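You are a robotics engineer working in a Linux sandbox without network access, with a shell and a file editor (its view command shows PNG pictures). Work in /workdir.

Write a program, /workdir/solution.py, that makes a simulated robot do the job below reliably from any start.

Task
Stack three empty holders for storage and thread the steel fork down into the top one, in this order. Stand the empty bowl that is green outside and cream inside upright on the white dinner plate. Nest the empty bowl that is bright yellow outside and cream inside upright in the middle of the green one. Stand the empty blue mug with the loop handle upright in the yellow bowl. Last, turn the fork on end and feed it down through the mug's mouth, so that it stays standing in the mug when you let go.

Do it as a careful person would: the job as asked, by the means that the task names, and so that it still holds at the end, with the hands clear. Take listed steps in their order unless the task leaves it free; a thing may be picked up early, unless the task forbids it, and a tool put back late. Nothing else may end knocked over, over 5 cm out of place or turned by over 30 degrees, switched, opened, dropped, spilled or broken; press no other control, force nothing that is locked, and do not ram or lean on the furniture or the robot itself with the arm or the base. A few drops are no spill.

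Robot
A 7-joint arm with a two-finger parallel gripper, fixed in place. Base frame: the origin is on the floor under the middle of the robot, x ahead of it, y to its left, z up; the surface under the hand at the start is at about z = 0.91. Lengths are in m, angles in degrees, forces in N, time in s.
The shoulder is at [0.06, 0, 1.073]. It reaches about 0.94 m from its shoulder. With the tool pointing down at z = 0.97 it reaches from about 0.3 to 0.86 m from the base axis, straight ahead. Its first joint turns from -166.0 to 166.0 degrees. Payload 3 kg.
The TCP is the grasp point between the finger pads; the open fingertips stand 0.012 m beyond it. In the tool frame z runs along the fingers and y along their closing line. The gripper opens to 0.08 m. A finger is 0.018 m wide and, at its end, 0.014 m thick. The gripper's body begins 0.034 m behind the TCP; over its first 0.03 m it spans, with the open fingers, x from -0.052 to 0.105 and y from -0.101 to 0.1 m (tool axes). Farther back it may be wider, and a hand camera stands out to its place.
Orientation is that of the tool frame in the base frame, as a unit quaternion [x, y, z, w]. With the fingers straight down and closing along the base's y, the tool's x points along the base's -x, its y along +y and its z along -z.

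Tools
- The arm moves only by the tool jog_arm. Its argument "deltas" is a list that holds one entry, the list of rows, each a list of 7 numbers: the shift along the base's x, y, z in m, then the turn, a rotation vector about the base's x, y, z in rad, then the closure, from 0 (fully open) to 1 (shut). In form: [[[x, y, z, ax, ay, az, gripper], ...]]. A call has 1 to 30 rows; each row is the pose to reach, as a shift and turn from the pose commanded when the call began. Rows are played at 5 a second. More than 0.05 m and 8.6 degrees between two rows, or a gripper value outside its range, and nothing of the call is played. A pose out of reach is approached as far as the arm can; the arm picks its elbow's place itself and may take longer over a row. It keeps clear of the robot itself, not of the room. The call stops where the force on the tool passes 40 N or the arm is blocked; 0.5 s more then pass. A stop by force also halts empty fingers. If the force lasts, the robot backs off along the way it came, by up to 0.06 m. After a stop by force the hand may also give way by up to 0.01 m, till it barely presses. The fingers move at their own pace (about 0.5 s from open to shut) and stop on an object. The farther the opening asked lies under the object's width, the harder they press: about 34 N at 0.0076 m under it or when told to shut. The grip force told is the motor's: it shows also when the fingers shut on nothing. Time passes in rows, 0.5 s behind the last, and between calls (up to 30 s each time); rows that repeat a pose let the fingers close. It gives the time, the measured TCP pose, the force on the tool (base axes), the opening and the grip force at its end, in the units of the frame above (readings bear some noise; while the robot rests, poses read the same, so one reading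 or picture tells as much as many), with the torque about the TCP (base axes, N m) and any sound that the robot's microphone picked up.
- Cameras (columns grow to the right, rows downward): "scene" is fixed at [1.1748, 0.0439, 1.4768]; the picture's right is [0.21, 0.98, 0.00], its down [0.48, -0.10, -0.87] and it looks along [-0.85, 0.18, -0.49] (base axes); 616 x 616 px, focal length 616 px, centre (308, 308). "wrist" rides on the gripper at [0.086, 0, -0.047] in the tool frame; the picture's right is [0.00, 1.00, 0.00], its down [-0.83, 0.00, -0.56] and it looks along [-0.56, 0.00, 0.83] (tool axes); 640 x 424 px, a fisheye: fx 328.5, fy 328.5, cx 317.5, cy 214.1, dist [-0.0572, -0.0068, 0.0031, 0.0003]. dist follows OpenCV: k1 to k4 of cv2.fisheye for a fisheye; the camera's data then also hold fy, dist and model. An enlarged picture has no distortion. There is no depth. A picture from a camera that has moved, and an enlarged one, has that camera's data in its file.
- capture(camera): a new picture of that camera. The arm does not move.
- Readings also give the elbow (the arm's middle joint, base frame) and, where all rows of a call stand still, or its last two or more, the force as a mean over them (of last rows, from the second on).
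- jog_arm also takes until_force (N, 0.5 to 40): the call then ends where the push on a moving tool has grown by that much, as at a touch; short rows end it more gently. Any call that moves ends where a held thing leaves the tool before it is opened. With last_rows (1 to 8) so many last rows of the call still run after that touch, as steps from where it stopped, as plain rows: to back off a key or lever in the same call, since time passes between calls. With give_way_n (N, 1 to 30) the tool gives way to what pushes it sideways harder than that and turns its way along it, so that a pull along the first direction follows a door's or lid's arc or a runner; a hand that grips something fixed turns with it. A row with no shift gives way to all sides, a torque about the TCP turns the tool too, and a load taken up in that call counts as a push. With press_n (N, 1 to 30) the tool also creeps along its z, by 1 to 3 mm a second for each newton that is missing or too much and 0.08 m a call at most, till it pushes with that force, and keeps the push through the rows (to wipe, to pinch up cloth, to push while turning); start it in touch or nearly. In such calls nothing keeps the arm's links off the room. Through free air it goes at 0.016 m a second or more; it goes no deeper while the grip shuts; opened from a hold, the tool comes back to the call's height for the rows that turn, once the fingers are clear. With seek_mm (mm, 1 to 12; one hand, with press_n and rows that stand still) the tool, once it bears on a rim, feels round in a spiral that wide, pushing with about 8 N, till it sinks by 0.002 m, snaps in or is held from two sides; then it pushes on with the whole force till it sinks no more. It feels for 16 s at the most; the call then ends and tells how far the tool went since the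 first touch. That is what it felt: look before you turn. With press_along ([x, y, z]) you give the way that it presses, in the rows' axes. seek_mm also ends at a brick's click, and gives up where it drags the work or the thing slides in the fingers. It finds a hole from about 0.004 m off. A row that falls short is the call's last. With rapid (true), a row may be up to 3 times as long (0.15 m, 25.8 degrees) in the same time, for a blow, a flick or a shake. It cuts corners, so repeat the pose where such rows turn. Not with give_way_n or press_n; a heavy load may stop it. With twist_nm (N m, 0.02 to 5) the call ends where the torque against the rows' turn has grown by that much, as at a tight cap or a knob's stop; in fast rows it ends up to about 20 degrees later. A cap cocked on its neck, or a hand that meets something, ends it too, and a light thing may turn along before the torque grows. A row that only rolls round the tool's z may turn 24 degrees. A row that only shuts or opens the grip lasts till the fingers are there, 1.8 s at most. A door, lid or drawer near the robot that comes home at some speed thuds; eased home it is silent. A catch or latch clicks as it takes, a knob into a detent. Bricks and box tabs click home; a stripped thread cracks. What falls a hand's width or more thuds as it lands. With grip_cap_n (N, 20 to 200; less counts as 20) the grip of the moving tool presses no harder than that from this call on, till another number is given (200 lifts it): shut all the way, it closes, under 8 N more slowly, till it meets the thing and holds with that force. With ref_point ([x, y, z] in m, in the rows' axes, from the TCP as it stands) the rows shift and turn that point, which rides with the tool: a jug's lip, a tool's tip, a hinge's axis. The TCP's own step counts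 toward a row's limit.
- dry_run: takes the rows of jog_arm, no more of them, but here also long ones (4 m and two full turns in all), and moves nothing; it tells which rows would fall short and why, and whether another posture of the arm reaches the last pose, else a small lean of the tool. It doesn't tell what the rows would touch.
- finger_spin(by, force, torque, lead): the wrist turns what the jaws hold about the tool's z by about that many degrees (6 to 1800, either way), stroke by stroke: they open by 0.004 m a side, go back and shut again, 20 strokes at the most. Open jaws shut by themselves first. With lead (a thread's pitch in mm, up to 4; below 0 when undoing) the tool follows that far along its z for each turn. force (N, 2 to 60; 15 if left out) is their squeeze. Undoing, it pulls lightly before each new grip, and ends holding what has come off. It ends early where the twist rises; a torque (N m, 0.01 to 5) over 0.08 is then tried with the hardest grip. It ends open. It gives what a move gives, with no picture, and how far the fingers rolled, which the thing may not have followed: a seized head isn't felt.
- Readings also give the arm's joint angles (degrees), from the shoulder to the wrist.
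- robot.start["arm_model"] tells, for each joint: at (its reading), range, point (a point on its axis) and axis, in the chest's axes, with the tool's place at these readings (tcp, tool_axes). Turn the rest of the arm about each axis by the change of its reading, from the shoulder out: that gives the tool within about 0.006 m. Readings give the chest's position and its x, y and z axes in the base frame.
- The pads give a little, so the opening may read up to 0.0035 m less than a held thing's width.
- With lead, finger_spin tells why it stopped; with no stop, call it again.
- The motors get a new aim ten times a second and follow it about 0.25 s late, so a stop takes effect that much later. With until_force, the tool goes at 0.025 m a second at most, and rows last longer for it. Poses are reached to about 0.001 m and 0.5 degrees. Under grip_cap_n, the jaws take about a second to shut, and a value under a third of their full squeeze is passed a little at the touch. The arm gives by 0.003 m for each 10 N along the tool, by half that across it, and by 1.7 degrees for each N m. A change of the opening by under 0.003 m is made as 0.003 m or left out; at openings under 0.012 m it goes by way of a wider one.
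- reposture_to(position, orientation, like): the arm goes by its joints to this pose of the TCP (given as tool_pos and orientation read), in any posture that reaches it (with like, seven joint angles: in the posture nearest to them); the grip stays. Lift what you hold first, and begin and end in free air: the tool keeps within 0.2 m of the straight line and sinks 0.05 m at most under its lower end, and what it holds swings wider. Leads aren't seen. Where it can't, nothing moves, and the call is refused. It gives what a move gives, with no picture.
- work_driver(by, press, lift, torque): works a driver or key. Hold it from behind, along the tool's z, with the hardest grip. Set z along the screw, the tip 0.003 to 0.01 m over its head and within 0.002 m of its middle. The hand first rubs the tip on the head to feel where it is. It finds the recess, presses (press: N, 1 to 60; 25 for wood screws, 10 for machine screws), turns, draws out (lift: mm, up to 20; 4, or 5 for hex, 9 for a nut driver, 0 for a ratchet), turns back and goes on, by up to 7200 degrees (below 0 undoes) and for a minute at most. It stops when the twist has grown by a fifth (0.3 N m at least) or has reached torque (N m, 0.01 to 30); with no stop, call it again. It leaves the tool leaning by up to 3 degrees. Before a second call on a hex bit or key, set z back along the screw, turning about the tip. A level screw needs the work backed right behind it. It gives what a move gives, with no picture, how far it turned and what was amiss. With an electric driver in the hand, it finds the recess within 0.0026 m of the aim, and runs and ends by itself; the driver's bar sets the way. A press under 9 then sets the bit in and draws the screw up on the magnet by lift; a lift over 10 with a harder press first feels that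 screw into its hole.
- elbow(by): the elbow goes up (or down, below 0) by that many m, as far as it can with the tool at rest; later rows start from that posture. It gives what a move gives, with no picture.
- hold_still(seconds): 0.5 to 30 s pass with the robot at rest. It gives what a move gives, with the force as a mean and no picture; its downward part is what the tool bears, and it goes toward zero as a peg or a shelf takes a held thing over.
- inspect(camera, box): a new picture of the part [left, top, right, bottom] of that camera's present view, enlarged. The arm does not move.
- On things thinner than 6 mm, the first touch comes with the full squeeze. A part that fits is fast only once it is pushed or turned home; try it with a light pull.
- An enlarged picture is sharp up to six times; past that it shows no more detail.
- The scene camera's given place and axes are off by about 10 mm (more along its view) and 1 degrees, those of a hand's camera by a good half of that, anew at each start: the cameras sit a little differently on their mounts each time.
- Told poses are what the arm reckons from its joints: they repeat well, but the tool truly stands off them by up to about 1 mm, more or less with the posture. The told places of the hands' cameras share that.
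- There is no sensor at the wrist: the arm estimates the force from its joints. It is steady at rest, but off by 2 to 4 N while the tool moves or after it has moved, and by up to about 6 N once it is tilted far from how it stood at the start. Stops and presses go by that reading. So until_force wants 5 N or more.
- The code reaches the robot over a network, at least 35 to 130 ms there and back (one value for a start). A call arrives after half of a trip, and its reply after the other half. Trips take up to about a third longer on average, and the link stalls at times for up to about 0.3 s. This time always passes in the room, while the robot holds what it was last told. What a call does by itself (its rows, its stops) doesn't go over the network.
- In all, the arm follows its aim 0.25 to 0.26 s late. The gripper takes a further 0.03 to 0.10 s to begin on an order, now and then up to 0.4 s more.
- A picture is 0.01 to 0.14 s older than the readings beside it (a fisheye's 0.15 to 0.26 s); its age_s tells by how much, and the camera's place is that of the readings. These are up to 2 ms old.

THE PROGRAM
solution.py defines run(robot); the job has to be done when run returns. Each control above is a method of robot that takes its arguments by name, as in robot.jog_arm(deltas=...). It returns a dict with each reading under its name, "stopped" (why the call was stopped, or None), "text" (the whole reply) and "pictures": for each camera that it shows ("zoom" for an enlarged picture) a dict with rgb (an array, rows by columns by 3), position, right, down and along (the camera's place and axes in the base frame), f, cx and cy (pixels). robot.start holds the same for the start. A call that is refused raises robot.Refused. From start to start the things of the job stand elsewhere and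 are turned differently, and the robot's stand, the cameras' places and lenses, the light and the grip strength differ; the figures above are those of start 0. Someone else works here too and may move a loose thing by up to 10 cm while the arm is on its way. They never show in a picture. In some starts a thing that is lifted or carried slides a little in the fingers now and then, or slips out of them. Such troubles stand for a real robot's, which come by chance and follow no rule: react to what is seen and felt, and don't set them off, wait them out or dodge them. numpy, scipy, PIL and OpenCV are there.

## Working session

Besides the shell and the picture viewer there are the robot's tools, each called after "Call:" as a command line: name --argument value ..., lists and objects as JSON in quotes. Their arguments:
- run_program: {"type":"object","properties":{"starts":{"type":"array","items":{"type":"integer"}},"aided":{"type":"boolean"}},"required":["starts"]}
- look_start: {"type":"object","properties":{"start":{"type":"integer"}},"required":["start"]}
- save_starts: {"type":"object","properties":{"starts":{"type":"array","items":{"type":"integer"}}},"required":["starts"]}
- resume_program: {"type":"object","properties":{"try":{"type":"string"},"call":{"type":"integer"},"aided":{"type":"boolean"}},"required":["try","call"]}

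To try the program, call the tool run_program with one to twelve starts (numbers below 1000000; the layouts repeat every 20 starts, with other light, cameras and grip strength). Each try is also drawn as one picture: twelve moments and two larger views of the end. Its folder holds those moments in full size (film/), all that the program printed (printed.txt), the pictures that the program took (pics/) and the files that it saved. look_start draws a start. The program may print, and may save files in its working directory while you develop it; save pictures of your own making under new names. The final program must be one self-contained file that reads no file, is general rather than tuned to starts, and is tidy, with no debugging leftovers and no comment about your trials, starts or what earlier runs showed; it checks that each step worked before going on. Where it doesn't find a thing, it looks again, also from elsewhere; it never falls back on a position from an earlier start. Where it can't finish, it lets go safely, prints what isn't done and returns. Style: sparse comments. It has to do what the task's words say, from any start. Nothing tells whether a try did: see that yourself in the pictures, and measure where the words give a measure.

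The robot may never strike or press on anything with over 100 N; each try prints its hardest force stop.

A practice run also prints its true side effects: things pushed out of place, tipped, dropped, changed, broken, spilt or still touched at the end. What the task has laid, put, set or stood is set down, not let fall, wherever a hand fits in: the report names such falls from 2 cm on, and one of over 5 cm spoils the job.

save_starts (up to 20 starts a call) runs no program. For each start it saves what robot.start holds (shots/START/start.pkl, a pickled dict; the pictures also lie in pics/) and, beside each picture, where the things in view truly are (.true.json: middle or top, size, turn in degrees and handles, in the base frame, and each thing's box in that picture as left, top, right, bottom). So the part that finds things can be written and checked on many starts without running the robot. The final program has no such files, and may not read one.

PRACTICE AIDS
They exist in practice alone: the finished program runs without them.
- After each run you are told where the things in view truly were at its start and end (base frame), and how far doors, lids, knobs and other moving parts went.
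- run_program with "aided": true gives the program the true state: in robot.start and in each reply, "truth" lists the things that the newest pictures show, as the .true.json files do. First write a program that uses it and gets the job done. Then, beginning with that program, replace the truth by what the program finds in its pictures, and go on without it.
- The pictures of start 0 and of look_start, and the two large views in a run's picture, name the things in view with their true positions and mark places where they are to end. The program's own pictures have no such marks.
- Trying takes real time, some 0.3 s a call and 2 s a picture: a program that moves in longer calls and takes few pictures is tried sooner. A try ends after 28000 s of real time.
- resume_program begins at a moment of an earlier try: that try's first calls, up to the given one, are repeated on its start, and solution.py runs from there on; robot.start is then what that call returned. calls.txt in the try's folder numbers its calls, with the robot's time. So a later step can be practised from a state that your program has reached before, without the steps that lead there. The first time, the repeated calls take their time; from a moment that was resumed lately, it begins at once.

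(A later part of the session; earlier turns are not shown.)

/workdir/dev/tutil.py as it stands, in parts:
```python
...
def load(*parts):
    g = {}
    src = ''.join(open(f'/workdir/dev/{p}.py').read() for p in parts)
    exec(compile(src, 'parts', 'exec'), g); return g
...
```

```bash
cd /workdir; for s in 2 4 7; do echo "=== $s"; cut -c1-220 runs/015_start$s/trace.txt; done
```

```text
=== 2
 16   30.1 survey  w 0.0801 yaw 165  plate sup 1.00 n 65 tilt 0/0 e [0. 3. 1.] | green sup 1.00 n 120 tilt 0/0 e [-3.  0.  0.] | yellow sup 0.78 n 94 tilt 0/0 e [-2.  1.  0.] | mug sup 1.00 n 120 tilt 0/0 e [-3. -1.  1.]
 18   63.5 seek  w 0.0801 yaw 180  green sup 1.00 n 120 tilt 0/0 e [-2. -1.  0.] |
 24   76.9 pick  w 0.0044 yaw 124  green sup 0.93 n 95 tilt 0/0 e [-2.  0.  0.] |
 27   83.8 aim 0.002 w 0.0044 yaw 56  green sup 0.93 n 95 tilt 0/1 e [-1.  1. -3.] | plate sup 1.00 n 62 tilt 0/0 e [-1.  1.  1.] |
 30   89.5 aim 0.001 w 0.0044 yaw 56  green sup 0.93 n 95 tilt 0/1 e [-1.  1. -3.] | plate sup 0.83 n 40 tilt 0/0 e [-1.  2.  1.] |
 35   97.8 place  w 0.0198 yaw 55  green sup 0.93 n 95 tilt 1/1 e [ -1.   2. -33.] |
      ~ green moved [ 0.002  0.001 -0.033] tilt 0
 37  100.0 seek  w 0.0198 yaw 60  green sup 1.00 n 120 tilt 0/0 e [-1.  1. -6.] |
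 39  103.6 seek  w 0.0198 yaw 90  yellow sup 1.00 n 120 tilt 0/0 e [-1.  4.  0.] |
 45  117.2 pick  w 0.0044 yaw 24  yellow sup 0.80 n 80 tilt 0/0 e [2. 1. 0.] |
 48  123.3 aim 0.004 w 0.0044 yaw -22  yellow sup 0.80 n 80 tilt 0/1 e [ 0.  1. -1.] | green sup 0.97 n 75 tilt 0/0 e [ 3.  1. -6.] |
 51  128.2 aim 0.002 w 0.0044 yaw -22  yellow sup 0.80 n 80 tilt 0/1 e [ 1.  1. -1.] | green sup 1.00 n 50 tilt 0/0 e [ 5.  0. -6.] |
 56  136.4 place  w 0.0203 yaw -23  yellow sup 0.80 n 80 tilt 0/1 e [  2.   1. -31.] |
      ~ yellow moved [ 0.001  0.    -0.031] tilt 0
 58  138.4 seek  w 0.0203 yaw -15  yellow sup 0.97 n 116 tilt 0/0 e [-0.  1.  0.] |
 60  142.6 seek  w 0.0203 yaw -45  mug sup 1.00 n 120 tilt 0/0 e [-0.  0.  1.] h -1 |
 66  153.0 pick  w 0.0044 yaw -42  mug sup 1.00 n 97 tilt 0/0 e [2. 1. 1.] h -1 |
 69  160.2 aim 0.001 w 0.0044 yaw 4  mug sup 1.00 n 97 tilt 0/2 e [-2.  2.  2.] h 5 | yellow sup 1.00 n 67 tilt 0/0 e [0. 1. 0.] |
 72  164.6 aim 0.001 w 0.0044 yaw 4  mug sup 1.00 n 97 tilt 0/2 e [-2.  1.  1.] h 5 | yellow sup 1.00 n 62 tilt 0/0 e [2. 0. 0.] |
 77  172.5 place  w 0.0203 yaw 5  mug sup 1.00 n 97 tilt 0/2 e [ -1.   2. -26.] h 6 |
      ~ mug moved [-0.001 -0.001 -0.028] tilt 2
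 79  174.5 seek  w 0.0203 yaw -0  mug sup 1.00 n 120 tilt 0/2 e [-2.  2. -2.] h 6 |
 81  180.6 seek_fork  w 0.0203 yaw -51  fork sc 0.77 e [ 3. -5. -0.] yaw 0 tilt 0/0 |
 81  180.6 plan_fork ([1.0, 25.0, 0.0, -0.064], np.float64(34.17)) w 0.0203 yaw -51 
 81  180.6 plan_fork ([-1.0, 28.0, 0.0, -0.05], np.float64(1.99)) w 0.0203 yaw -51 
      ! call 89 stop stopped in row 6: the held thing left the tool; the commanded pose is now the measured one at [0.133, 0.7984, 0.9959] F [-0.1, 0.8, -0.9] w 0.0
 89  202.9 pick_fork raised Trouble('stopped in row 6: the held thing left the tool; the commanded pose is now the measured one')
 89  202.9 fetch_fork raised Trouble('stopped in row 6: the held thing left the tool; the commanded pose is now the measured one')
Trying again: stopped in row 6: the held thing left the tool; the commanded pose is now the measured one
 92  207.1 put_back  w 0.02 yaw -111 
      ~ fork moved [-0.011  0.008  0.   ] tilt 0
 94  209.5 seek_fork  w 0.02 yaw -103  fork sc 0.71 e [ 3. -6. -0.] yaw 0 tilt 0/0 |
 94  209.5 plan_fork ([1.0, 25.0, 0.0, -0.064], np.float64(56.22)) w 0.02 yaw -103 
 94  209.5 plan_fork ([-1.0, 28.0, 0.0, -0.05], np.float64(2.07)) w 0.02 yaw -103 
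102  229.2 pick_fork  w 0.0088 yaw -116  fork sc 0.70 hold [-52.   0. -10.] ang -151.9 e [ 3. -4. 69.] yaw 0 tilt 0/0 |
      ! call 103 stop stopped in row 8: the held thing left the tool; the commanded pose is now the measured one at [0.1046, 0.6959, 1.0866] F [0.0, 1.8, -0.9] w 0.0
103  231.4 fetch_fork raised Trouble('stopped in row 8: the held thing left the tool; the commanded pose is now the measured one')
Trying again: stopped in row 8: the held thing left the tool; the commanded pose is now the measured one
105  234.3 put_back  w 0.02 yaw -115 
      ~ fork moved [-0.018 -0.1    0.   ] tilt 0
107  236.7 seek_fork  w 0.02 yaw -101  fork sc 0.73 e [ 1. -3. -0.] yaw 1 tilt 0/0 |
107  236.7 plan_fork ([1.0, 25.0, 0.0, -0.064], np.float64(0.28)) w 0.02 yaw -101 
116  261.2 pick_fork  w 0.0096 yaw 64  fork sc 0.73 hold [52.  0. 41.] ang 25.0 e [ 4. -4. 70.] yaw 0 tilt 0/0 |
117  261.2 check_fork  w 0.0096 yaw 64  fork sc 0.81 hold [51. -1. 42.] ang 28.0 e [ 3. -3. -5.] yaw 0 tilt 3/0 |
118  265.1 stand_fork raised Trouble('the arm fell short')
Trying again: the arm fell short
120  267.5 put_back  w 0.0195 yaw 64 
      ~ fork moved [-0.004 -0.027 -0.07 ] tilt 0
122  268.9 seek_fork  w 0.0195 yaw 58  fork sc 0.71 e [-1. -2. -0.] yaw 0 tilt 0/0 |
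122  268.9 plan_fork ([1.0, 30.0, 0.0, -0.058], np.float64(9.39)) w 0.0195 yaw 58 
122  268.9 plan_fork ([-1.0, 0.0, 0.0, -0.025], np.float64(1.92)) w 0.0195 yaw 58 
123  272.0 pick_fork raised Trouble('the arm fell short')
123  272.0 fetch_fork raised Trouble('the arm fell short')
Trying again: the arm fell short
124  272.7 put_back  w 0.0317 yaw 52 
126  275.1 seek_fork  w 0.0317 yaw 68  fork sc 0.78 e [-2. -1. -0.] yaw 0 tilt 0/0 |
126  275.1 plan_fork ([1.0, 25.0, 0.0, -0.064], np.float64(0.02)) w 0.0317 yaw 68 
134  293.8 pick_fork  w 0.0099 yaw 65  fork sc 0.74 hold [52.  0. 41.] ang 25.0 e [-1. -1. 70.] yaw 0 tilt 0/0 |
135  293.8 check_fork  w 0.0099 yaw 65  fork sc 0.80 hold [55. -1. 46.] ang 29.0 e [ 3. -3. -8.] yaw 0 tilt 4/0 |
136  297.6 stand_fork raised Trouble('the arm fell short')
Trying again: the arm fell short
138  300.3 put_back  w 0.02 yaw 65 
      ~ fork moved [-0.001  0.    -0.07 ] tilt 0
140  302.9 seek_fork  w 0.02 yaw 84  fork sc 0.83 e [-1. -2. -0.] yaw 0 tilt 0/0 |
140  302.9 plan_fork ([1.0, 25.0, 0.0, -0.064], np.float64(0.01)) w 0.02 yaw 84 
148  321.0 pick_fork  w 0.0096 yaw 65  fork sc 0.73 hold [52.  0. 41.] ang 25.0 e [ 1. -3. 70.] yaw 1 tilt 0/0 |
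149  321.0 check_fork  w 0.0096 yaw 65  fork sc 0.79 hold [53. -1. 45.] ang 28.5 e [ 3. -4. -8.] yaw 1 tilt 3/0 |
150  325.0 stand_fork raised Trouble('the arm fell short')
Trying again: the arm fell short
152  327.5 put_back  w 0.0198 yaw 64 
152  327.5 put_back  w 0.0198 yaw 64 
Not done: fork (the fork could not be stood in the mug)
=== 4
 13   30.0 survey  w 0.08 yaw 165  plate sup 1.00 n 94 tilt 0/0 e [1. 0. 1.] | green sup 1.00 n 120 tilt 0/0 e [ 1. -0.  0.] | yellow sup 0.71 n 85 tilt 0/0 e [ 1. -0.  0.] | mug sup 1.00 n 120 tilt 0/0 e [1. 2. 1.] h 1 
 15   62.0 seek  w 0.08 yaw 180  green sup 1.00 n 120 tilt 0/0 e [ 2. -1.  0.] |
 22   84.3 pick  w 0.0047 yaw -74  green sup 0.85 n 86 tilt 0/0 e [2. 2. 0.] |
 25   94.4 aim 0.001 w 0.0047 yaw 103  green sup 0.85 n 86 tilt 0/1 e [ 1. -0. -2.] | plate sup 1.00 n 53 tilt 0/0 e [ 1. -0.  1.] |
 28  100.4 aim 0.002 w 0.0047 yaw 103  green sup 0.85 n 86 tilt 0/1 e [ 1. -0. -2.] | plate sup 0.71 n 34 tilt 0/0 e [-0.  1.  1.] |
 33  109.0 place  w 0.0198 yaw 103  green sup 0.85 n 86 tilt 0/1 e [  1.   2. -33.] |
      ~ green moved [-0.001  0.001 -0.032] tilt 0
 35  111.2 seek  w 0.0198 yaw 105  green sup 1.00 n 120 tilt 0/0 e [ 1. -1. -6.] |
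 37  114.6 seek  w 0.0198 yaw 135  yellow sup 1.00 n 120 tilt 0/0 e [-0. -1.  0.] |
 43  126.8 pick  w 0.0047 yaw 124  yellow sup 0.79 n 79 tilt 0/0 e [ 1. -1.  0.] |
 46  134.5 aim 0.002 w 0.0043 yaw -21  yellow sup 0.79 n 79 tilt 0/1 e [1. 1. 4.] | green sup 0.97 n 69 tilt 0/0 e [ 2.  1. -6.] |
 49  139.5 aim 0.004 w 0.0043 yaw -22  yellow sup 0.79 n 79 tilt 0/1 e [1. 2. 5.] | green sup 0.96 n 46 tilt 0/0 e [ 2. -3. -6.] |
 54  147.8 place  w 0.0203 yaw -23  yellow sup 0.79 n 79 tilt 0/1 e [  0.  -1. -21.] |
      ~ yellow moved [-0.001 -0.002 -0.025] tilt 0
 56  149.8 seek  w 0.0203 yaw -15  yellow sup 0.97 n 117 tilt 0/0 e [ 1. -0.  0.] |
 58  153.9 seek  w 0.0203 yaw -45  mug sup 1.00 n 120 tilt 0/0 e [2. 2. 1.] h 1 |
 64  166.5 pick  w 0.0043 yaw -105  mug sup 1.00 n 96 tilt 0/0 e [4. 3. 1.] h -3 |
 67  173.6 aim 0.0 w 0.0042 yaw -58  mug sup 1.00 n 96 tilt 0/2 e [ 1.  2. 12.] h 1 | yellow sup 1.00 n 63 tilt 0/0 e [1. 0. 0.] |
 70  178.2 aim 0.001 w 0.0042 yaw -58  mug sup 1.00 n 96 tilt 0/2 e [ 2.  2. 12.] h 1 | yellow sup 1.00 n 53 tilt 0/0 e [ 2. -0.  0.] |
 75  184.3 aim 0.001 w 0.0042 yaw -58  mug sup 1.00 n 96 tilt 0/2 e [ 2.  2. 12.] h 1 | yellow sup 1.00 n 63 tilt 0/0 e [1. 0. 0.] |
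 78  189.0 aim 0.0 w 0.0042 yaw -57  mug sup 1.00 n 96 tilt 0/2 e [ 1.  3. 13.] h 1 | yellow sup 0.98 n 53 tilt 0/0 e [2. 0. 0.] |
 83  195.1 aim 0.0 w 0.0042 yaw -58  mug sup 1.00 n 96 tilt 0/2 e [ 1.  2. 12.] h 0 | yellow sup 1.00 n 63 tilt 0/0 e [1. 0. 0.] |
 86  199.7 aim 0.0 w 0.0042 yaw -58  mug sup 1.00 n 96 tilt 0/2 e [ 1.  3. 12.] h 0 | yellow sup 1.00 n 55 tilt 0/0 e [1. 0. 0.] |
 91  205.8 aim 0.0 w 0.0042 yaw -57  mug sup 1.00 n 96 tilt 0/2 e [ 1.  2. 12.] h 0 | yellow sup 1.00 n 63 tilt 0/0 e [2. 0. 0.] |
 94  210.4 aim 0.0 w 0.0039 yaw -57  mug sup 1.00 n 96 tilt 0/5 e [ 2.  4. 21.] h 0 | yellow sup 0.98 n 53 tilt 0/0 e [2. 0. 0.] |
 97  215.3 place raised Trouble('the mug would not seat')
Trying again: the mug would not seat
103  232.4 put_back  w 0.0199 yaw -105 
      ~ mug moved [-0.283  0.127 -0.053] tilt 0
105  234.2 seek  w 0.0199 yaw -104  mug sup 1.00 n 120 tilt 0/0 e [1. 1. 1.] h -128 |
111  245.0 pick  w 0.0049 yaw -106  mug sup 0.99 n 95 tilt 0/0 e [4. 3. 1.] h -3 |
114  252.1 aim 0.0 w 0.0043 yaw -58  mug sup 0.99 n 95 tilt 0/1 e [1. 1. 0.] h -2 | yellow sup 1.00 n 64 tilt 0/0 e [1. 0. 0.] |
117  256.6 aim 0.0 w 0.0043 yaw -58  mug sup 0.99 n 95 tilt 0/2 e [1. 2. 1.] h -2 | yellow sup 1.00 n 55 tilt 0/0 e [1. 0. 0.] |
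122  264.8 place  w 0.0203 yaw -58  mug sup 0.99 n 95 tilt 0/2 e [  2.   2. -27.] h -2 |
      ~ mug moved [ 0.001  0.    -0.028] tilt 1
124  266.8 seek  w 0.0203 yaw -59  mug sup 1.00 n 120 tilt 5/1 e [1. 2. 6.] h -2 |
126  272.2 seek_fork  w 0.0203 yaw -102  fork sc 0.66 e [-2. -3. -0.] yaw -0 tilt 0/0 |
126  272.2 plan_fork ([1.0, 25.0, 0.0, -0.064], np.float64(0.69)) w 0.0203 yaw -102 
134  293.0 pick_fork  w 0.0096 yaw -10  fork sc 0.64 hold [51.  0. 41.] ang 25.3 e [-4. -2. 69.] yaw 0 tilt 0/0 |
135  293.0 check_fork  w 0.0096 yaw -10  fork sc 0.74 hold [48.  1. 47.] ang 31.3 e [ -5.  -2. -12.] yaw -1 tilt 6/0 |
136  296.7 stand_fork raised Trouble('the arm fell short')
Trying again: the arm fell short
139  300.1 put_back  w 0.0196 yaw -10 
      ~ fork moved [-0.002 -0.003 -0.069] tilt 0
141  301.5 seek_fork  w 0.0196 yaw -0  fork sc 0.62 e [-4.  1. -0.] yaw 0 tilt 0/0 |
141  301.5 plan_fork ([1.0, 25.0, 0.0, -0.064], np.float64(0.39)) w 0.0196 yaw -0 
149  319.0 pick_fork  w 0.0095 yaw -9  fork sc 0.63 hold [51. -0. 41.] ang 25.3 e [-4. -2. 70.] yaw -0 tilt 0/0 |
150  319.0 check_fork  w 0.0095 yaw -9  fork sc 0.75 hold [46.  1. 47.] ang 30.8 e [ -4.  -1. -14.] yaw 0 tilt 6/0 |
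151  322.2 stand_fork raised Trouble('the arm fell short')
Trying again: the arm fell short
154  325.7 put_back  w 0.0195 yaw -9 
      ~ fork moved [ 0.004 -0.001 -0.07 ] tilt 0
156  327.1 seek_fork  w 0.0195 yaw -0  fork sc 0.63 e [-2.  0. -0.] yaw -1 tilt 0/0 |
156  327.1 plan_fork ([1.0, 25.0, 0.0, -0.064], np.float64(0.35)) w 0.0195 yaw -0 
164  344.8 pick_fork  w 0.0097 yaw -7  fork sc 0.68 hold [51.  0. 41.] ang 25.2 e [-2.  2. 70.] yaw -0 tilt 0/0 |
165  344.8 check_fork  w 0.0097 yaw -7  fork sc 0.79 hold [49.  1. 49.] ang 32.2 e [ -4.  -1. -14.] yaw 0 tilt 7/0 |
166  348.2 stand_fork raised Trouble('the arm fell short')
Trying again: the arm fell short
169  351.9 put_back  w 0.0198 yaw -7 
      ~ fork moved [ 0.001  0.    -0.07 ] tilt 0
172  361.1 seek_fork  w 0.0198 yaw 195  fork sc 0.68 e [-3.  1. -0.] yaw -0 tilt 0/0 |
172  361.1 plan_fork ([1.0, 25.0, 0.0, -0.064], np.float64(0.76)) w 0.0198 yaw 195 
181  386.9 pick_fork  w 0.0097 yaw -6  fork sc 0.66 hold [51.  0. 41.] ang 25.2 e [-2.  2. 69.] yaw -1 tilt 0/0 |
182  386.9 check_fork  w 0.0097 yaw -6  fork sc 0.80 hold [52.  1. 52.] ang 33.7 e [ -5.  -4. -14.] yaw 0 tilt 9/0 |
183  390.0 stand_fork raised Trouble('the arm fell short')
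Trying again: the arm fell short
186  393.3 put_back  w 0.0198 yaw -6 
      ~ fork moved [-0.002  0.    -0.069] tilt 0
188  395.9 seek_fork  w 0.0198 yaw -0  fork sc 0.77 e [-3.  2. -0.] yaw 0 tilt 0/0 |
188  395.9 plan_fork ([1.0, 25.0, 0.0, -0.064], np.float64(0.44)) w 0.0198 yaw -0 
196  414.9 pick_fork  w 0.0097 yaw -5  fork sc 0.64 hold [51. -0. 41.] ang 25.0 e [-3.  2. 70.] yaw 1 tilt 0/0 |
197  414.9 check_fork  w 0.0097 yaw -5  fork sc 0.79 hold [51.  2. 48.] ang 32.0 e [ -5.  -2. -13.] yaw -1 tilt 7/0 |
198  418.3 stand_fork raised Trouble('the arm fell short')
Trying again: the arm fell short
201  421.4 put_back  w 0.0198 yaw -5 
      ~ fork moved [ 0.004 -0.002 -0.07 ] tilt 0
203  422.9 seek_fork  w 0.0198 yaw 0  fork sc 0.69 e [-4.  1. -0.] yaw 0 tilt 0/0 |
203  422.9 plan_fork ([1.0, 25.0, 0.0, -0.064], np.float64(0.49)) w 0.0198 yaw 0 
211  440.3 pick_fork  w 0.0096 yaw -3  fork sc 0.64 hold [51.  0. 41.] ang 25.1 e [-3. -3. 69.] yaw -0 tilt 0/0 |
212  440.3 check_fork  w 0.0096 yaw -3  fork sc 0.79 hold [46.  1. 42.] ang 26.6 e [-4.  2.  1.] yaw -0 tilt 2/5 |
213  443.4 stand_fork raised Trouble('the arm fell short')
Trying again: the arm fell short
216  446.7 put_back  w 0.0196 yaw -3 
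217  447.5 put_back  w 0.0196 yaw -3 
Not done: fork (the fork could not be stood in the mug)
=== 7
 13   28.1 survey  w 0.08 yaw 165  plate sup 1.00 n 120 tilt 0/0 e [1. 1. 1.] | green sup 0.97 n 117 tilt 0/0 e [1. 0. 0.] | yellow None | mug sup 1.00 n 120 tilt 0/0 e [ 1. -0.  1.] h 0 | fork sc 0.78 e [ 8. 15. -0.] ya
 15   57.9 seek  w 0.08 yaw 180  green sup 1.00 n 120 tilt 0/0 e [-0. -1.  0.] |
 21   70.8 pick  w 0.0045 yaw 139  green sup 0.84 n 87 tilt 0/0 e [-3. -0.  0.] |
 24   77.5 aim 0.003 w 0.0045 yaw 73  green sup 0.84 n 87 tilt 0/1 e [-1.  2. -1.] | plate sup 1.00 n 61 tilt 0/0 e [-0.  3.  1.] |
 27   83.3 aim inf w 0.0045 yaw 73  green sup 0.84 n 87 tilt 0/1 e [-1.  2. -1.] | plate sup 1.00 n 61 tilt 0/0 e [-0.  3.  1.] |
 30   86.6 aim 0.0 w 0.0045 yaw 73  green sup 0.84 n 87 tilt 0/1 e [-1.  1. -2.] | plate sup 1.00 n 59 tilt 0/0 e [-1.  3.  1.] |
 33   92.4 aim inf w 0.0045 yaw 73  green sup 0.84 n 87 tilt 0/1 e [-0.  2. -1.] | plate sup 1.00 n 59 tilt 0/0 e [-1.  3.  1.] |
 36   95.7 aim 0.0 w 0.0045 yaw 73  green sup 0.84 n 87 tilt 0/1 e [-1.  1. -1.] | plate sup 1.00 n 59 tilt 0/0 e [-1.  3.  1.] |
 39  101.5 aim 0.0 w 0.0045 yaw 73  green sup 0.84 n 87 tilt 0/1 e [-1.  1. -1.] | plate sup 0.81 n 39 tilt 0/0 e [-1.  3.  1.] |
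 44  109.6 place  w 0.0205 yaw 72  green sup 0.84 n 87 tilt 0/1 e [  0.   1. -31.] |
      ~ green moved [ 0.002  0.    -0.031] tilt 0
 46  111.8 seek  w 0.0205 yaw 75  green sup 0.90 n 108 tilt 0/0 e [ 2.  4. -6.] |
 47  120.6 seek raised Trouble('the arm fell short')
 47  120.6 put_back  w 0.0205 yaw -30 
Not done: yellow bowl, mug, fork (the arm fell short)
```

```bash
cd /workdir; ls runs/015_start4; sed -n '134,139p' runs/015_start4/calls.txt | cut -c1-600; echo; sed -n '46,49p' runs/015_start7/calls.txt | cut -c1-600; echo;  sed -n '117,124p' runs/015_start2/calls.txt | cut -c1-600
```

```text
calls.txt
film
film.png
log.pkl
pics
printed.txt
solution.py
trace.txt
134 293.0 s jog_arm
135 293.1 s capture
136 296.7 s jog_arm
137 297.6 s jog_arm
138 299.3 s jog_arm
139 300.1 s jog_arm

46 111.9 s capture
47 120.6 s jog_arm

117 261.3 s capture
118 265.1 s jog_arm
119 265.9 s jog_arm
120 267.5 s jog_arm
121 268.9 s jog_arm
122 268.9 s capture
123 272.0 s jog_arm
124 272.7 s jog_arm
```

```bash
cd /workdir; for s in 1 3 5 6 8; do echo "=== $s"; cut -c1-200 runs/015_start$s/trace.txt; done
```

```text
=== 1
 13   32.2 survey  w 0.08 yaw 165  plate sup 1.00 n 120 tilt 0/0 e [ 1. -1.  1.] | green sup 1.00 n 120 tilt 0/0 e [1. 0. 0.] | yellow sup 0.97 n 117 tilt 0/0 e [ 1. -0.  0.] | mug sup 1.00 n 120 tilt
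 15   64.2 seek  w 0.08 yaw 195  green sup 1.00 n 120 tilt 0/0 e [ 1. -1.  0.] |
 21   76.7 pick  w 0.0032 yaw 171  green sup 0.68 n 69 tilt 0/0 e [ 0. -2.  0.] |
 24   82.7 aim 0.002 w 0.0032 yaw 140  green sup 0.68 n 69 tilt 0/1 e [-0. -1.  0.] | plate sup 1.00 n 58 tilt 0/0 e [ 0. -2.  1.] |
 27   88.8 aim inf w 0.0037 yaw 140  green sup 0.68 n 69 tilt 0/6 e [ 0.  2. 15.] | plate sup 1.00 n 58 tilt 0/0 e [ 0. -2.  1.] |
 30   92.3 aim 0.0 w 0.0039 yaw 139  green sup 0.68 n 69 tilt 0/7 e [ 0.  2. 16.] | plate sup 0.98 n 55 tilt 0/0 e [ 0. -2.  1.] |
 33   98.4 aim 0.001 w 0.0039 yaw 140  green sup 0.68 n 69 tilt 0/7 e [ 0.  2. 16.] | plate sup 0.69 n 33 tilt 0/0 e [ 1. -2.  1.] |
 38  106.4 place  w 0.02 yaw 141  green sup 0.68 n 69 tilt 0/7 e [ 2.  2. -5.] |
      ~ green moved [ 0.003  0.005 -0.013] tilt 0
 40  108.7 seek  w 0.02 yaw 135  green sup 1.00 n 120 tilt 0/0 e [ 0.  1. -6.] |
 42  112.2 seek  w 0.02 yaw 150  yellow sup 1.00 n 120 tilt 0/0 e [-0. -0.  0.] |
 48  125.4 pick  w 0.0032 yaw 107  yellow sup 0.93 n 94 tilt 0/0 e [-1.  0.  0.] |
 51  131.2 aim 0.004 w 0.0032 yaw 140  yellow sup 0.93 n 94 tilt 0/1 e [-2. -0. -1.] | green sup 1.00 n 70 tilt 0/0 e [-3. -2. -6.] |
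 54  136.3 aim 0.004 w 0.0032 yaw 140  yellow sup 0.93 n 94 tilt 0/1 e [-2. -0. -1.] | green sup 1.00 n 48 tilt 0/0 e [-1.  2. -6.] |
 59  145.2 place  w 0.0202 yaw 140  yellow sup 0.93 n 94 tilt 0/1 e [  0.   4. -31.] |
      ~ yellow moved [ 0.002  0.004 -0.031] tilt 0
 61  147.3 seek  w 0.0202 yaw 135  yellow sup 1.00 n 120 tilt 0/0 e [ 1. -1.  0.] |
 63  151.7 seek  w 0.0202 yaw 105  mug sup 1.00 n 120 tilt 0/0 e [ 0. -0.  1.] h -2 |
 69  162.6 pick  w 0.0048 yaw 104  mug sup 1.00 n 96 tilt 0/0 e [-0. -2.  1.] h -2 |
 72  170.6 aim 0.001 w 0.0044 yaw 47  mug sup 1.00 n 96 tilt 0/1 e [-1. -1.  0.] h -2 | yellow sup 0.98 n 47 tilt 0/0 e [1. 1. 0.] |
 75  175.3 aim 0.0 w 0.0044 yaw 47  mug sup 1.00 n 96 tilt 0/2 e [-1. -1.  1.] h -1 | yellow sup 0.81 n 39 tilt 0/0 e [0. 1. 0.] |
 80  183.5 place  w 0.0202 yaw 47  mug sup 1.00 n 96 tilt 0/2 e [ -1.  -2. -27.] h -1 |
      ~ mug moved [-0.002 -0.001 -0.028] tilt 4
 82  185.6 seek  w 0.0202 yaw 45  mug sup 1.00 n 120 tilt 6/4 e [-3.  1.  1.] h -3 |
 84  190.8 seek_fork  w 0.0202 yaw -0  fork sc 0.72 e [ 5.  5. -0.] yaw 0 tilt 0/0 |
 84  190.8 plan_fork ([1.0, 25.0, 0.0, -0.064], np.float64(0.14)) w 0.0202 yaw -0 
 92  213.6 pick_fork  w 0.0097 yaw 125  fork sc 0.74 hold [51. -0. 41.] ang 24.9 e [ 4.  2. 70.] yaw 0 tilt 0/0 |
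 93  213.6 check_fork  w 0.0097 yaw 125  fork sc 0.78 hold [48.  1. 38.] ang 23.4 e [-0.  0.  2.] yaw -0 tilt 1/1 |
 96  224.4 check_fork  w 0.0097 yaw 132  fork sc 0.70 hold [47.  1. 46.] ang 28.9 e [-3. -2. -2.] yaw 4 tilt 75/73 |
101  237.4 stand_fork  w 0.0198 yaw 136  fork sc 0.74 e [-358.  346. -239.] yaw 36 tilt 0/73 |
      ~ fork moved [ 0.007  0.    -0.123] tilt 52
=== 3
 13   27.2 survey  w 0.08 yaw 165  plate sup 1.00 n 120 tilt 0/0 e [-1.  1.  1.] | green sup 0.88 n 106 tilt 0/0 e [-2.  1.  0.] | yellow sup 0.70 n 84 tilt 0/0 e [-2.  1.  0.] | mug sup 1.00 n 120 ti
 15   57.5 seek  w 0.08 yaw 180  green sup 0.98 n 118 tilt 0/0 e [-1.  0.  0.] |
 21   71.1 pick  w 0.0044 yaw 124  green sup 0.86 n 87 tilt 0/0 e [-1.  1.  0.] |
 24   77.7 aim 0.0 w 0.0032 yaw 157  green sup 0.86 n 87 tilt 0/2 e [-3.  0.  4.] | plate sup 0.93 n 54 tilt 0/0 e [-1.  1.  1.] |
 27   83.6 aim 0.0 w 0.0042 yaw 157  green sup 0.86 n 87 tilt 0/11 e [ 2.  3. 20.] | plate sup 0.75 n 36 tilt 0/0 e [-1.  1.  1.] |
      ! call 30 stop stopped in row 6: the held thing left the tool; the commanded pose is now the measured one at [0.5046, -0.149, 1.072] F [-0.5, 0.3, -0.8] w 0.0
 30   88.6 place raised Trouble('stopped in row 6: the held thing left the tool; the commanded pose is now the measured one')
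Trying again: stopped in row 6: the held thing left the tool; the commanded pose is now the measured one
 32   91.6 put_back  w 0.0199 yaw 158 
      ~ green moved [-0.012 -0.009 -0.01 ] tilt 0
 34   93.6 seek  w 0.0199 yaw 150  green sup 0.99 n 119 tilt 0/0 e [-1.  1. -6.] |
 36   97.2 seek  w 0.0199 yaw 180  yellow sup 1.00 n 120 tilt 0/0 e [-1.  1.  0.] |
 42  111.4 pick  w 0.0046 yaw 107  yellow sup 0.99 n 100 tilt 0/0 e [-0.  1.  0.] |
 45  118.2 aim inf w 0.0044 yaw 8  yellow sup 0.99 n 100 tilt 0/16 e [ 1. -9. 27.] | green sup 0.99 n 119 tilt 0/0 e [-1.  1. -6.] |
 47  119.5 aim inf w 0.0044 yaw 7  yellow sup 0.99 n 100 tilt 0/17 e [ 0. -9. 27.] | green sup 0.99 n 119 tilt 0/0 e [-1.  1. -6.] |
 49  120.9 aim inf w 0.0044 yaw 7  yellow sup 0.99 n 100 tilt 0/16 e [ 1. -9. 27.] | green sup 0.99 n 119 tilt 0/0 e [-1.  1. -6.] |
 51  122.3 aim inf w 0.0044 yaw 7  yellow sup 0.99 n 100 tilt 0/17 e [ 0. -9. 27.] | green sup 0.99 n 119 tilt 0/0 e [-1.  1. -6.] |
 51  122.3 place raised Trouble('the yellow bowl would not seat')
Trying again: the yellow bowl would not seat
 57  139.8 put_back  w 0.0199 yaw 107 
      ~ yellow moved [-0.032 -0.262 -0.103] tilt 0
 59  142.0 seek  w 0.0199 yaw 105  yellow sup 1.00 n 120 tilt 0/0 e [-1.  1.  0.] |
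 65  153.4 pick  w 0.0032 yaw 107  yellow sup 0.97 n 98 tilt 0/0 e [-1.  2.  0.] |
 68  160.3 aim 0.002 w 0.0032 yaw 7  yellow sup 0.97 n 98 tilt 0/1 e [ 1. -0. -0.] | green sup 1.00 n 69 tilt 0/0 e [ 0. -1. -6.] |
 71  165.2 aim 0.001 w 0.0032 yaw 8  yellow sup 0.97 n 98 tilt 0/1 e [ 1. -0. -1.] | green sup 0.98 n 47 tilt 0/0 e [ 1. -2. -6.] |
 76  173.6 place  w 0.0202 yaw 7  yellow sup 0.97 n 98 tilt 0/1 e [  2.  -0. -31.] |
      ~ yellow moved [ 0.001  0.    -0.031] tilt 0
 78  175.7 seek  w 0.0202 yaw 15  yellow sup 0.99 n 119 tilt 0/0 e [-0.  0.  0.] |
 80  179.2 seek  w 0.0202 yaw -15  mug sup 1.00 n 120 tilt 0/0 e [-0.  1.  1.] h -1 |
 86  191.7 pick  w 0.0061 yaw 42  mug sup 1.00 n 96 tilt 0/0 e [0. 1. 1.] h -1 |
 89  197.9 aim 0.0 w 0.0059 yaw 42  mug sup 1.00 n 96 tilt 0/1 e [ 0. -1.  1.] h -3 | yellow sup 1.00 n 75 tilt 0/0 e [-0.  1.  0.] |
 92  202.5 aim 0.0 w 0.0059 yaw 43  mug sup 1.00 n 96 tilt 1/2 e [ 1. -1.  1.] h -3 | yellow sup 0.99 n 68 tilt 0/0 e [-0.  0.  0.] |
 97  210.3 place  w 0.0199 yaw 42  mug sup 1.00 n 96 tilt 0/2 e [  2.  -2. -27.] h -3 |
      ~ mug moved [ 0.001 -0.002 -0.028] tilt 4
 99  212.3 seek  w 0.0199 yaw 45  mug sup 1.00 n 120 tilt 6/4 e [ 1. -3. -0.] h -4 |
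101  217.7 seek_fork  w 0.0199 yaw -0  fork sc 0.75 e [-2.  1. -0.] yaw -0 tilt 0/0 |
101  217.7 plan_fork ([1.0, 25.0, 0.0, -0.064], np.float64(0.32)) w 0.0199 yaw -0 
109  235.8 pick_fork  w 0.0097 yaw 23  fork sc 0.69 hold [51. -0. 42.] ang 25.3 e [-5. -5. 70.] yaw -0 tilt 0/0 |
110  235.8 check_fork  w 0.0097 yaw 23  fork sc 0.81 hold [44. -0. 43.] ang 27.3 e [-3.  1. -5.] yaw 0 tilt 2/1 |
113  246.5 check_fork  w 0.0097 yaw 57  fork sc 0.77 hold [45.  0. 41.] ang 26.3 e [-4. -1.  4.] yaw 0 tilt 69/71 |
118  259.0 stand_fork  w 0.0195 yaw 61  fork sc 0.69 e [-120.  455. -239.] yaw 15 tilt 0/71 |
      ~ fork moved [-0.002 -0.001 -0.118] tilt 63
=== 5
 13   28.7 survey  w 0.08 yaw 165  plate sup 1.00 n 120 tilt 0/0 e [1. 0. 1.] | green sup 1.00 n 120 tilt 0/0 e [0. 0. 0.] | yellow sup 0.69 n 63 tilt 0/0 e [0. 1. 0.] | mug sup 1.00 n 120 tilt 0/0 e 
 15   60.3 seek  w 0.08 yaw 180  green sup 1.00 n 120 tilt 0/0 e [-0.  0.  0.] |
 21   72.4 pick  w 0.003 yaw 155  green sup 0.76 n 77 tilt 0/0 e [-1. -1.  0.] |
 24   78.9 aim 0.001 w 0.0032 yaw 140  green sup 0.76 n 77 tilt 1/2 e [-1. -0. -0.] | plate sup 1.00 n 60 tilt 0/0 e [ 1. -1.  1.] |
 27   84.7 aim 0.001 w 0.0032 yaw 140  green sup 0.76 n 77 tilt 0/1 e [-0.  1. -1.] | plate sup 0.79 n 38 tilt 0/0 e [ 0. -1.  1.] |
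 32   92.9 place  w 0.02 yaw 142  green sup 0.76 n 77 tilt 0/1 e [ -1.  -0. -31.] |
      ~ green moved [ 0.     0.001 -0.031] tilt 0
 34   95.0 seek  w 0.02 yaw 135  green sup 1.00 n 120 tilt 0/0 e [-0.  3. -6.] |
 36   98.4 seek  w 0.02 yaw 150  yellow sup 1.00 n 120 tilt 0/0 e [-0.  1.  0.] |
 42  111.9 pick  w 0.0037 yaw 107  yellow sup 0.88 n 88 tilt 0/0 e [0. 2. 0.] |
 45  118.8 aim 0.002 w 0.0037 yaw 90  yellow sup 0.88 n 88 tilt 0/1 e [-2.  3. -1.] | green sup 1.00 n 71 tilt 0/0 e [-1.  1. -6.] |
 48  123.7 aim 0.002 w 0.0037 yaw 90  yellow sup 0.88 n 88 tilt 0/1 e [-3.  2. -1.] | green sup 1.00 n 48 tilt 0/0 e [-0.  3. -6.] |
 53  132.0 place  w 0.0198 yaw 90  yellow sup 0.88 n 88 tilt 0/1 e [ -1.   4. -32.] |
      ~ yellow moved [ 0.001  0.002 -0.031] tilt 0
 55  134.0 seek  w 0.0198 yaw 89  yellow sup 1.00 n 120 tilt 0/0 e [-0.  1.  0.] |
 57  137.7 seek  w 0.0198 yaw 60  mug sup 1.00 n 120 tilt 0/0 e [ 0. -0.  1.] h 0 |
 63  149.8 pick  w 0.0047 yaw -3  mug sup 0.99 n 96 tilt 0/0 e [2. 0. 1.] h 0 |
 66  156.4 aim 0.0 w 0.0047 yaw 26  mug sup 0.99 n 96 tilt 0/1 e [ 1. -0.  0.] h -2 | yellow sup 1.00 n 65 tilt 0/0 e [-1.  1.  0.] |
 69  160.8 aim 0.0 w 0.0047 yaw 26  mug sup 0.99 n 96 tilt 0/1 e [ 1. -1.  0.] h -2 | yellow sup 1.00 n 53 tilt 0/0 e [-1.  1.  0.] |
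 74  168.8 place  w 0.0198 yaw 26  mug sup 0.99 n 96 tilt 0/1 e [  2.   0. -28.] h -1 |
      ~ mug moved [ 0.001  0.001 -0.028] tilt 1
 76  170.7 seek  w 0.0198 yaw 29  mug sup 1.00 n 120 tilt 0/1 e [ 3. -0. -2.] h -2 |
 78  175.6 seek_fork  w 0.0198 yaw -16  fork sc 0.71 e [-1. -3. -0.] yaw 0 tilt 0/0 |
 78  175.6 plan_fork ([1.0, 30.0, 0.0, -0.058], np.float64(1.64)) w 0.0198 yaw -16 
 78  175.6 plan_fork ([1.0, 15.0, 0.0, 0.0], np.float64(0.06)) w 0.0198 yaw -16 
 86  194.9 pick_fork  w 0.0065 yaw -70  fork sc 0.72 hold [-4.  0. 15.] ang 15.0 e [ 1. -3. 70.] yaw 1 tilt 0/0 |
 93  215.5 fetch_fork  w 0.0205 yaw 72  fork sc 0.00 e [  86. -148.   -0.] yaw 133 tilt 0/0 |
      ~ fork moved [ 0.086 -0.147  0.   ] tilt 0
 95  217.3 seek_fork  w 0.0205 yaw 72  fork sc 0.69 e [ 1. -2. -0.] yaw -0 tilt 0/0 |
 95  217.3 plan_fork ([1.0, 30.0, 0.0, -0.058], np.float64(0.35)) w 0.0205 yaw 72 
103  234.3 pick_fork  w 0.0092 yaw 68  fork sc 0.73 hold [42.  0. 43.] ang 29.8 e [ 1. -3. 70.] yaw -0 tilt 0/0 |
104  234.3 check_fork  w 0.0092 yaw 68  fork sc 0.72 hold [44.  0. 43.] ang 30.8 e [ 4. -5. -0.] yaw -0 tilt 1/0 |
108  245.8 check_fork  w 0.0092 yaw 196  fork sc 0.67 hold [40.  0. 45.] ang 32.8 e [ 1.  0. -1.] yaw 1 tilt 72/70 |
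113  258.2 stand_fork  w 0.0203 yaw 194  fork sc 0.73 e [-227.  203. -243.] yaw -91 tilt 0/70 |
      ~ fork moved [ 0.002  0.003 -0.122] tilt 60
=== 6
 13   30.8 survey  w 0.08 yaw 165  plate sup 1.00 n 120 tilt 0/0 e [ 0. -0.  1.] | green sup 0.89 n 107 tilt 0/0 e [-1.  0.  0.] | yellow sup 0.81 n 97 tilt 0/0 e [ 1. -0.  0.] | mug sup 1.00 n 120 ti
 15   61.5 seek  w 0.08 yaw 180  green sup 1.00 n 120 tilt 0/0 e [ 0. -1.  0.] |
 21   73.7 pick  w 0.0032 yaw 174  green sup 0.80 n 80 tilt 0/0 e [ 2. -2.  0.] |
 25   89.7 aim 0.001 w 0.0032 yaw -90  green sup 0.80 n 80 tilt 0/1 e [ 2. -3.  1.] | plate sup 1.00 n 60 tilt 0/0 e [ 1. -0.  1.] |
 28   95.6 aim 0.001 w 0.0032 yaw -90  green sup 0.80 n 80 tilt 0/1 e [ 2. -3.  1.] | plate sup 0.77 n 37 tilt 0/0 e [ 1. -1.  1.] |
 33  104.0 place  w 0.0202 yaw -90  green sup 0.80 n 80 tilt 0/1 e [  4.  -4. -28.] |
      ~ green moved [ 0.003  0.    -0.029] tilt 0
 35  106.2 seek  w 0.0202 yaw -89  green sup 1.00 n 120 tilt 0/0 e [ 2.  1. -6.] |
 37  109.9 seek  w 0.0202 yaw -59  yellow sup 1.00 n 120 tilt 0/0 e [ 1. -1.  0.] |
 43  123.6 pick  w 0.0042 yaw -7  yellow sup 0.87 n 87 tilt 0/0 e [ 1. -0.  0.] |
 46  130.2 aim 0.001 w 0.0034 yaw 8  yellow sup 0.87 n 87 tilt 0/2 e [-2. -1.  1.] | green sup 1.00 n 68 tilt 0/0 e [ 2.  1. -6.] |
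 49  135.1 aim 0.002 w 0.0034 yaw 9  yellow sup 0.87 n 87 tilt 0/2 e [-1. -2.  0.] | green sup 0.96 n 46 tilt 0/0 e [ 3.  0. -6.] |
 54  143.4 place  w 0.0203 yaw 8  yellow sup 0.87 n 87 tilt 0/2 e [  0.  -2. -28.] |
      ~ yellow moved [ 0.002 -0.001 -0.03 ] tilt 0
 56  145.5 seek  w 0.0203 yaw 15  yellow sup 1.00 n 120 tilt 0/0 e [-0.  0.  0.] |
 58  149.8 seek  w 0.0203 yaw -15  mug sup 1.00 n 120 tilt 0/0 e [0. 2. 1.] h 0 |
      ~ mug moved [0.081 0.035 0.   ] tilt 0
 63  164.2 pick raised Trouble('the mug is no longer where it was')
Trying again: the mug is no longer where it was
 65  167.2 put_back  w 0.0362 yaw 190 
 67  168.9 seek  w 0.0362 yaw 195  mug sup 1.00 n 120 tilt 0/0 e [1. 0. 1.] h 0 |
 73  182.3 pick  w 0.0053 yaw 122  mug sup 1.00 n 96 tilt 0/0 e [-0.  1.  1.] h -4 |
 76  189.4 aim 0.002 w 0.0052 yaw 183  mug sup 1.00 n 96 tilt 0/2 e [1. 1. 1.] h -6 | yellow sup 1.00 n 55 tilt 0/0 e [ 0. -2.  0.] |
 79  193.9 aim 0.001 w 0.0052 yaw 184  mug sup 1.00 n 96 tilt 0/2 e [1. 2. 1.] h -7 | yellow sup 0.90 n 43 tilt 0/0 e [ 0. -2.  0.] |
 84  202.1 place  w 0.0202 yaw 184  mug sup 1.00 n 96 tilt 0/2 e [  1.   3. -27.] h -7 |
      ~ mug moved [ 0.     0.001 -0.028] tilt 1
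 86  204.1 seek  w 0.0202 yaw 180  mug sup 1.00 n 120 tilt 0/1 e [ 0.  1. -0.] h -6 |
 88  209.0 seek_fork  w 0.0202 yaw 133  fork sc 0.68 e [-3. -3. -0.] yaw -1 tilt 0/0 |
 88  209.0 plan_fork ([1.0, 25.0, 0.0, -0.064], np.float64(1.73)) w 0.0202 yaw 133 
 88  209.0 plan_fork ([-1.0, 28.0, 0.0, 0.0], np.float64(1.06)) w 0.0202 yaw 133 
 96  226.6 pick_fork  w 0.0062 yaw 150  fork sc 0.70 hold [-8. -0. 15.] ang -151.7 e [-5. -7. 69.] yaw -0 tilt 0/0 |
103  248.0 fetch_fork  w 0.0204 yaw 5  fork sc 0.00 e [ 0. -4. -0.] yaw -146 tilt 0/0 |
      ~ fork moved [-0.005 -0.01   0.   ] tilt 0
105  250.0 seek_fork  w 0.0204 yaw -0  fork sc 0.70 e [ 2. -2. -0.] yaw -0 tilt 0/0 |
105  250.0 plan_fork ([1.0, 30.0, 0.0, -0.058], np.float64(0.76)) w 0.0204 yaw -0 
114  274.7 pick_fork  w 0.0096 yaw 184  fork sc 0.80 hold [42. -0. 43.] ang 30.0 e [ 4. -1. 70.] yaw -0 tilt 0/0 |
115  274.7 check_fork  w 0.0096 yaw 184  fork sc 0.79 hold [26. -0. 61.] ang 57.5 e [4. 1. 0.] yaw -0 tilt 27/24 |
119  288.1 check_fork  w 0.0096 yaw 56  fork sc 0.74 hold [21.  1. 63.] ang 61.5 e [ 0. -1.  2.] yaw 0 tilt 74/71 |
124  300.7 stand_fork  w 0.0196 yaw 57  fork sc 0.80 e [-368.  195. -238.] yaw 166 tilt 0/71 |
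      ~ fork moved [ 0.    -0.011 -0.118] tilt 59
=== 8
 13   28.0 survey  w 0.0801 yaw 165  plate sup 1.00 n 120 tilt 0/0 e [-1.  2.  1.] | green sup 0.97 n 117 tilt 0/0 e [-2.  1.  0.] | yellow sup 0.69 n 83 tilt 0/0 e [-1.  2.  0.] | mug sup 1.00 n 120 
 15   58.6 seek  w 0.0801 yaw 180  green sup 1.00 n 120 tilt 0/0 e [-1.  1.  0.] |
 21   70.8 pick  w 0.0039 yaw 145  green sup 0.74 n 73 tilt 0/0 e [-1.  1.  0.] |
 24   76.8 aim 0.0 w 0.0039 yaw 188  green sup 0.74 n 73 tilt 0/1 e [-2. -0. -1.] | plate sup 1.00 n 53 tilt 0/0 e [-1.  2.  1.] |
 27   82.7 aim 0.0 w 0.0039 yaw 188  green sup 0.74 n 73 tilt 0/1 e [-2. -0. -1.] | plate sup 0.67 n 32 tilt 0/0 e [-1.  2.  1.] |
 32   91.2 place  w 0.0201 yaw 186  green sup 0.74 n 73 tilt 0/1 e [ -2.  -0. -30.] |
      ~ green moved [ 0.001  0.    -0.03 ] tilt 0
 34   94.0 seek  w 0.0201 yaw 180  green sup 1.00 n 120 tilt 0/0 e [-3.  2. -6.] |
 36   97.1 seek  w 0.0201 yaw 180  yellow sup 1.00 n 120 tilt 0/0 e [-1.  2.  0.] |
 43  117.2 pick  w 0.0048 yaw -25  yellow sup 0.98 n 98 tilt 0/0 e [-0.  3.  0.] |
 46  123.9 aim 0.004 w 0.0048 yaw -90  yellow sup 0.98 n 98 tilt 0/1 e [-1. -0. -2.] | green sup 1.00 n 64 tilt 0/0 e [ 1.  1. -6.] |
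 49  129.0 aim 0.002 w 0.0048 yaw -89  yellow sup 0.98 n 98 tilt 0/1 e [-1.  0. -1.] | green sup 0.94 n 45 tilt 0/0 e [ 3.  2. -6.] |
 54  137.3 place  w 0.0198 yaw -90  yellow sup 0.98 n 98 tilt 0/1 e [  1.  -0. -33.] |
      ~ yellow moved [ 0.001  0.    -0.032] tilt 0
 56  139.3 seek  w 0.0198 yaw -90  yellow sup 1.00 n 120 tilt 0/0 e [-0.  1.  0.] |
 58  143.3 seek  w 0.0198 yaw -90  mug sup 1.00 n 120 tilt 0/0 e [-0. -0.  1.] h 1 |
 64  154.8 pick  w 0.0045 yaw -62  mug sup 1.00 n 95 tilt 0/0 e [1. 1. 1.] h 5 |
 67  161.4 aim 0.001 w 0.0045 yaw -19  mug sup 1.00 n 95 tilt 0/1 e [ 0. -1.  1.] h 3 | yellow sup 0.99 n 75 tilt 0/0 e [-1.  2.  0.] |
 70  165.9 aim 0.0 w 0.0045 yaw -19  mug sup 1.00 n 95 tilt 0/1 e [ 0. -1.  2.] h 3 | yellow sup 0.97 n 67 tilt 0/0 e [-0.  2.  0.] |
 75  173.9 place  w 0.0204 yaw -19  mug sup 1.00 n 95 tilt 0/1 e [  1.  -2. -26.] h 3 |
      ~ mug moved [-0.001 -0.002 -0.028] tilt 2
 77  175.9 seek  w 0.0204 yaw -15  mug sup 1.00 n 120 tilt 0/2 e [-1.  0. -0.] h 4 |
 79  181.2 seek_fork  w 0.0204 yaw -71  fork sc 0.72 e [-5.  1. -0.] yaw -0 tilt 0/0 |
 79  181.2 plan_fork ([1.0, 30.0, 0.0, -0.058], np.float64(5.5)) w 0.0204 yaw -71 
 79  181.2 plan_fork ([-1.0, 15.0, 0.0, -0.05], np.float64(0.63)) w 0.0204 yaw -71 
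 87  202.0 pick_fork  w 0.009 yaw 28  fork sc 0.68 hold [-52.   0.   2.] ang -165.0 e [-5.  1. 69.] yaw -0 tilt 0/0 |
 93  219.2 fetch_fork  w 0.0198 yaw 85  fork sc 0.00 e [-3.  4. -0.] yaw 55 tilt 0/0 |
 95  221.2 seek_fork  w 0.0198 yaw 71  fork sc 0.70 e [-3.  4. -0.] yaw 0 tilt 0/0 |
 95  221.2 plan_fork ([1.0, 30.0, 0.0, -0.058], np.float64(0.75)) w 0.0198 yaw 71 
104  245.5 pick_fork  w 0.0093 yaw -92  fork sc 0.66 hold [42.  0. 43.] ang 30.0 e [-1.  3. 70.] yaw 1 tilt 0/0 |
105  245.5 check_fork  w 0.0093 yaw -92  fork sc 0.78 hold [42.  1. 40.] ang 29.5 e [0. 3. 2.] yaw 0 tilt 0/0 |
108  255.9 check_fork  w 0.0093 yaw -42  fork sc 0.74 hold [42.  2. 39.] ang 28.0 e [-4.  6.  4.] yaw 2 tilt 68/71 |
113  267.9 stand_fork  w 0.0201 yaw -46  fork sc 0.66 e [-464.  272. -238.] yaw 0 tilt 0/71 |
      ~ fork moved [-0.006  0.001 -0.117] tilt 60
```

```bash
cd /workdir; cat dev/tutil.py; python - <<'E'
import pickle,numpy as np,sys
np.set_printoptions(precision=3,suppress=True,linewidth=200)
for r,ns in (('015_start4',(135,141)),('015_start2',(117,122,126)),('015_start7',(46,))):
    L=pickle.load(open(f'runs/{r}/log.pkl','rb'))
    for e in L:
        if e['n'] in ns: print(r,e['n'],e['pose'],np.hypot(*e['pose'][:2]),{k:np.round(v[0],3) for k,v in e['rims'].items() if k=='mug'})
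E
```

```text
import json, pickle, numpy as np
def load(*parts):
    g = {}
    src = ''.join(open(f'/workdir/dev/{p}.py').read() for p in parts)
    exec(compile(src, 'parts', 'exec'), g); return g
def truth0(s):
    T = json.load(open(f'/workdir/shots/{s % 20}/pics/000_scene.true.json'))['things']
    o = {}
    for n, t in zip(['green', 'plate', 'yellow', 'mug', 'fork'], T):
        c = np.array(t['centre']); c[2] = t['foot_top_z'][1]
        if n == 'mug':
            a = np.radians(t['yaw']); c[:2] -= 0.0187 * np.array([np.cos(a), np.sin(a)])
        o[n] = c; o[n + '_yaw'] = t['yaw']
    return o
ALL = ('p0_head', 'p1_view', 'p2_rim', 'p3_fork', 'p4_arm', 'p5_job')
class FakeRobot:
    def __init__(s, k): s.start = pickle.load(open(f'/workdir/shots/{k % 20}/start.pkl', 'rb'))
def set_arm(G, arm, x):
    arm.pose = x['pose']; arm.position = x['pose'][:3]; arm.axes = G['axes_of'](x['pose']); arm.width = x['w']
def view_of(G, arm, x, mount=None):
    set_arm(G, arm, x); return G['View'](x['pic'], x['mount'] if mount is None else mount, arm.fingers())
def start_of(f): return int(f.split('start')[1].split('/')[0])
015_start4 135 [ 0.077  0.667  0.995 73.149 25.212  0.438] 0.6711088808829756 {'mug': array([0.495, 0.281, 1.054])}
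015_start4 141 [ 0.062  0.638  1.135 84.148 20.449  0.479] 0.641333127165594 {'mug': array([0.495, 0.281, 1.054])}
015_start2 117 [  0.092   0.717   0.996 146.658  24.967  -0.001] 0.7226417715576646 {'mug': array([0.466, 0.301, 1.048])}
015_start2 122 [  0.12    0.703   1.136 138.211  20.046   0.133] 0.7126754170027194 {'mug': array([0.466, 0.301, 1.048])}
015_start2 126 [  0.215   0.588   1.113 138.038 -14.98   -0.085] 0.6257238448389193 {'mug': array([0.466, 0.301, 1.048])}
015_start7 46 [  0.528   0.259   1.172 100.764  10.345  -0.078] 0.5879201646482284 {'mug': array([0.305, 0.4  , 1.005])}
```

```bash
cd /workdir; cat > /tmp/exp.py <<'E'

def run(robot):
    np.set_printoptions(precision=3, suppress=True, linewidth=200)
    print([k for k in robot.start])
    s = robot.start
    if 'arm_model' not in s:
        import pickle
    print(s['text'][:900])
E
cat dev/p0_head.py dev/p1_view.py dev/p2_rim.py dev/p3_fork.py dev/p4_arm.py /tmp/exp.py > solution.py
```

```text
(no output)
```

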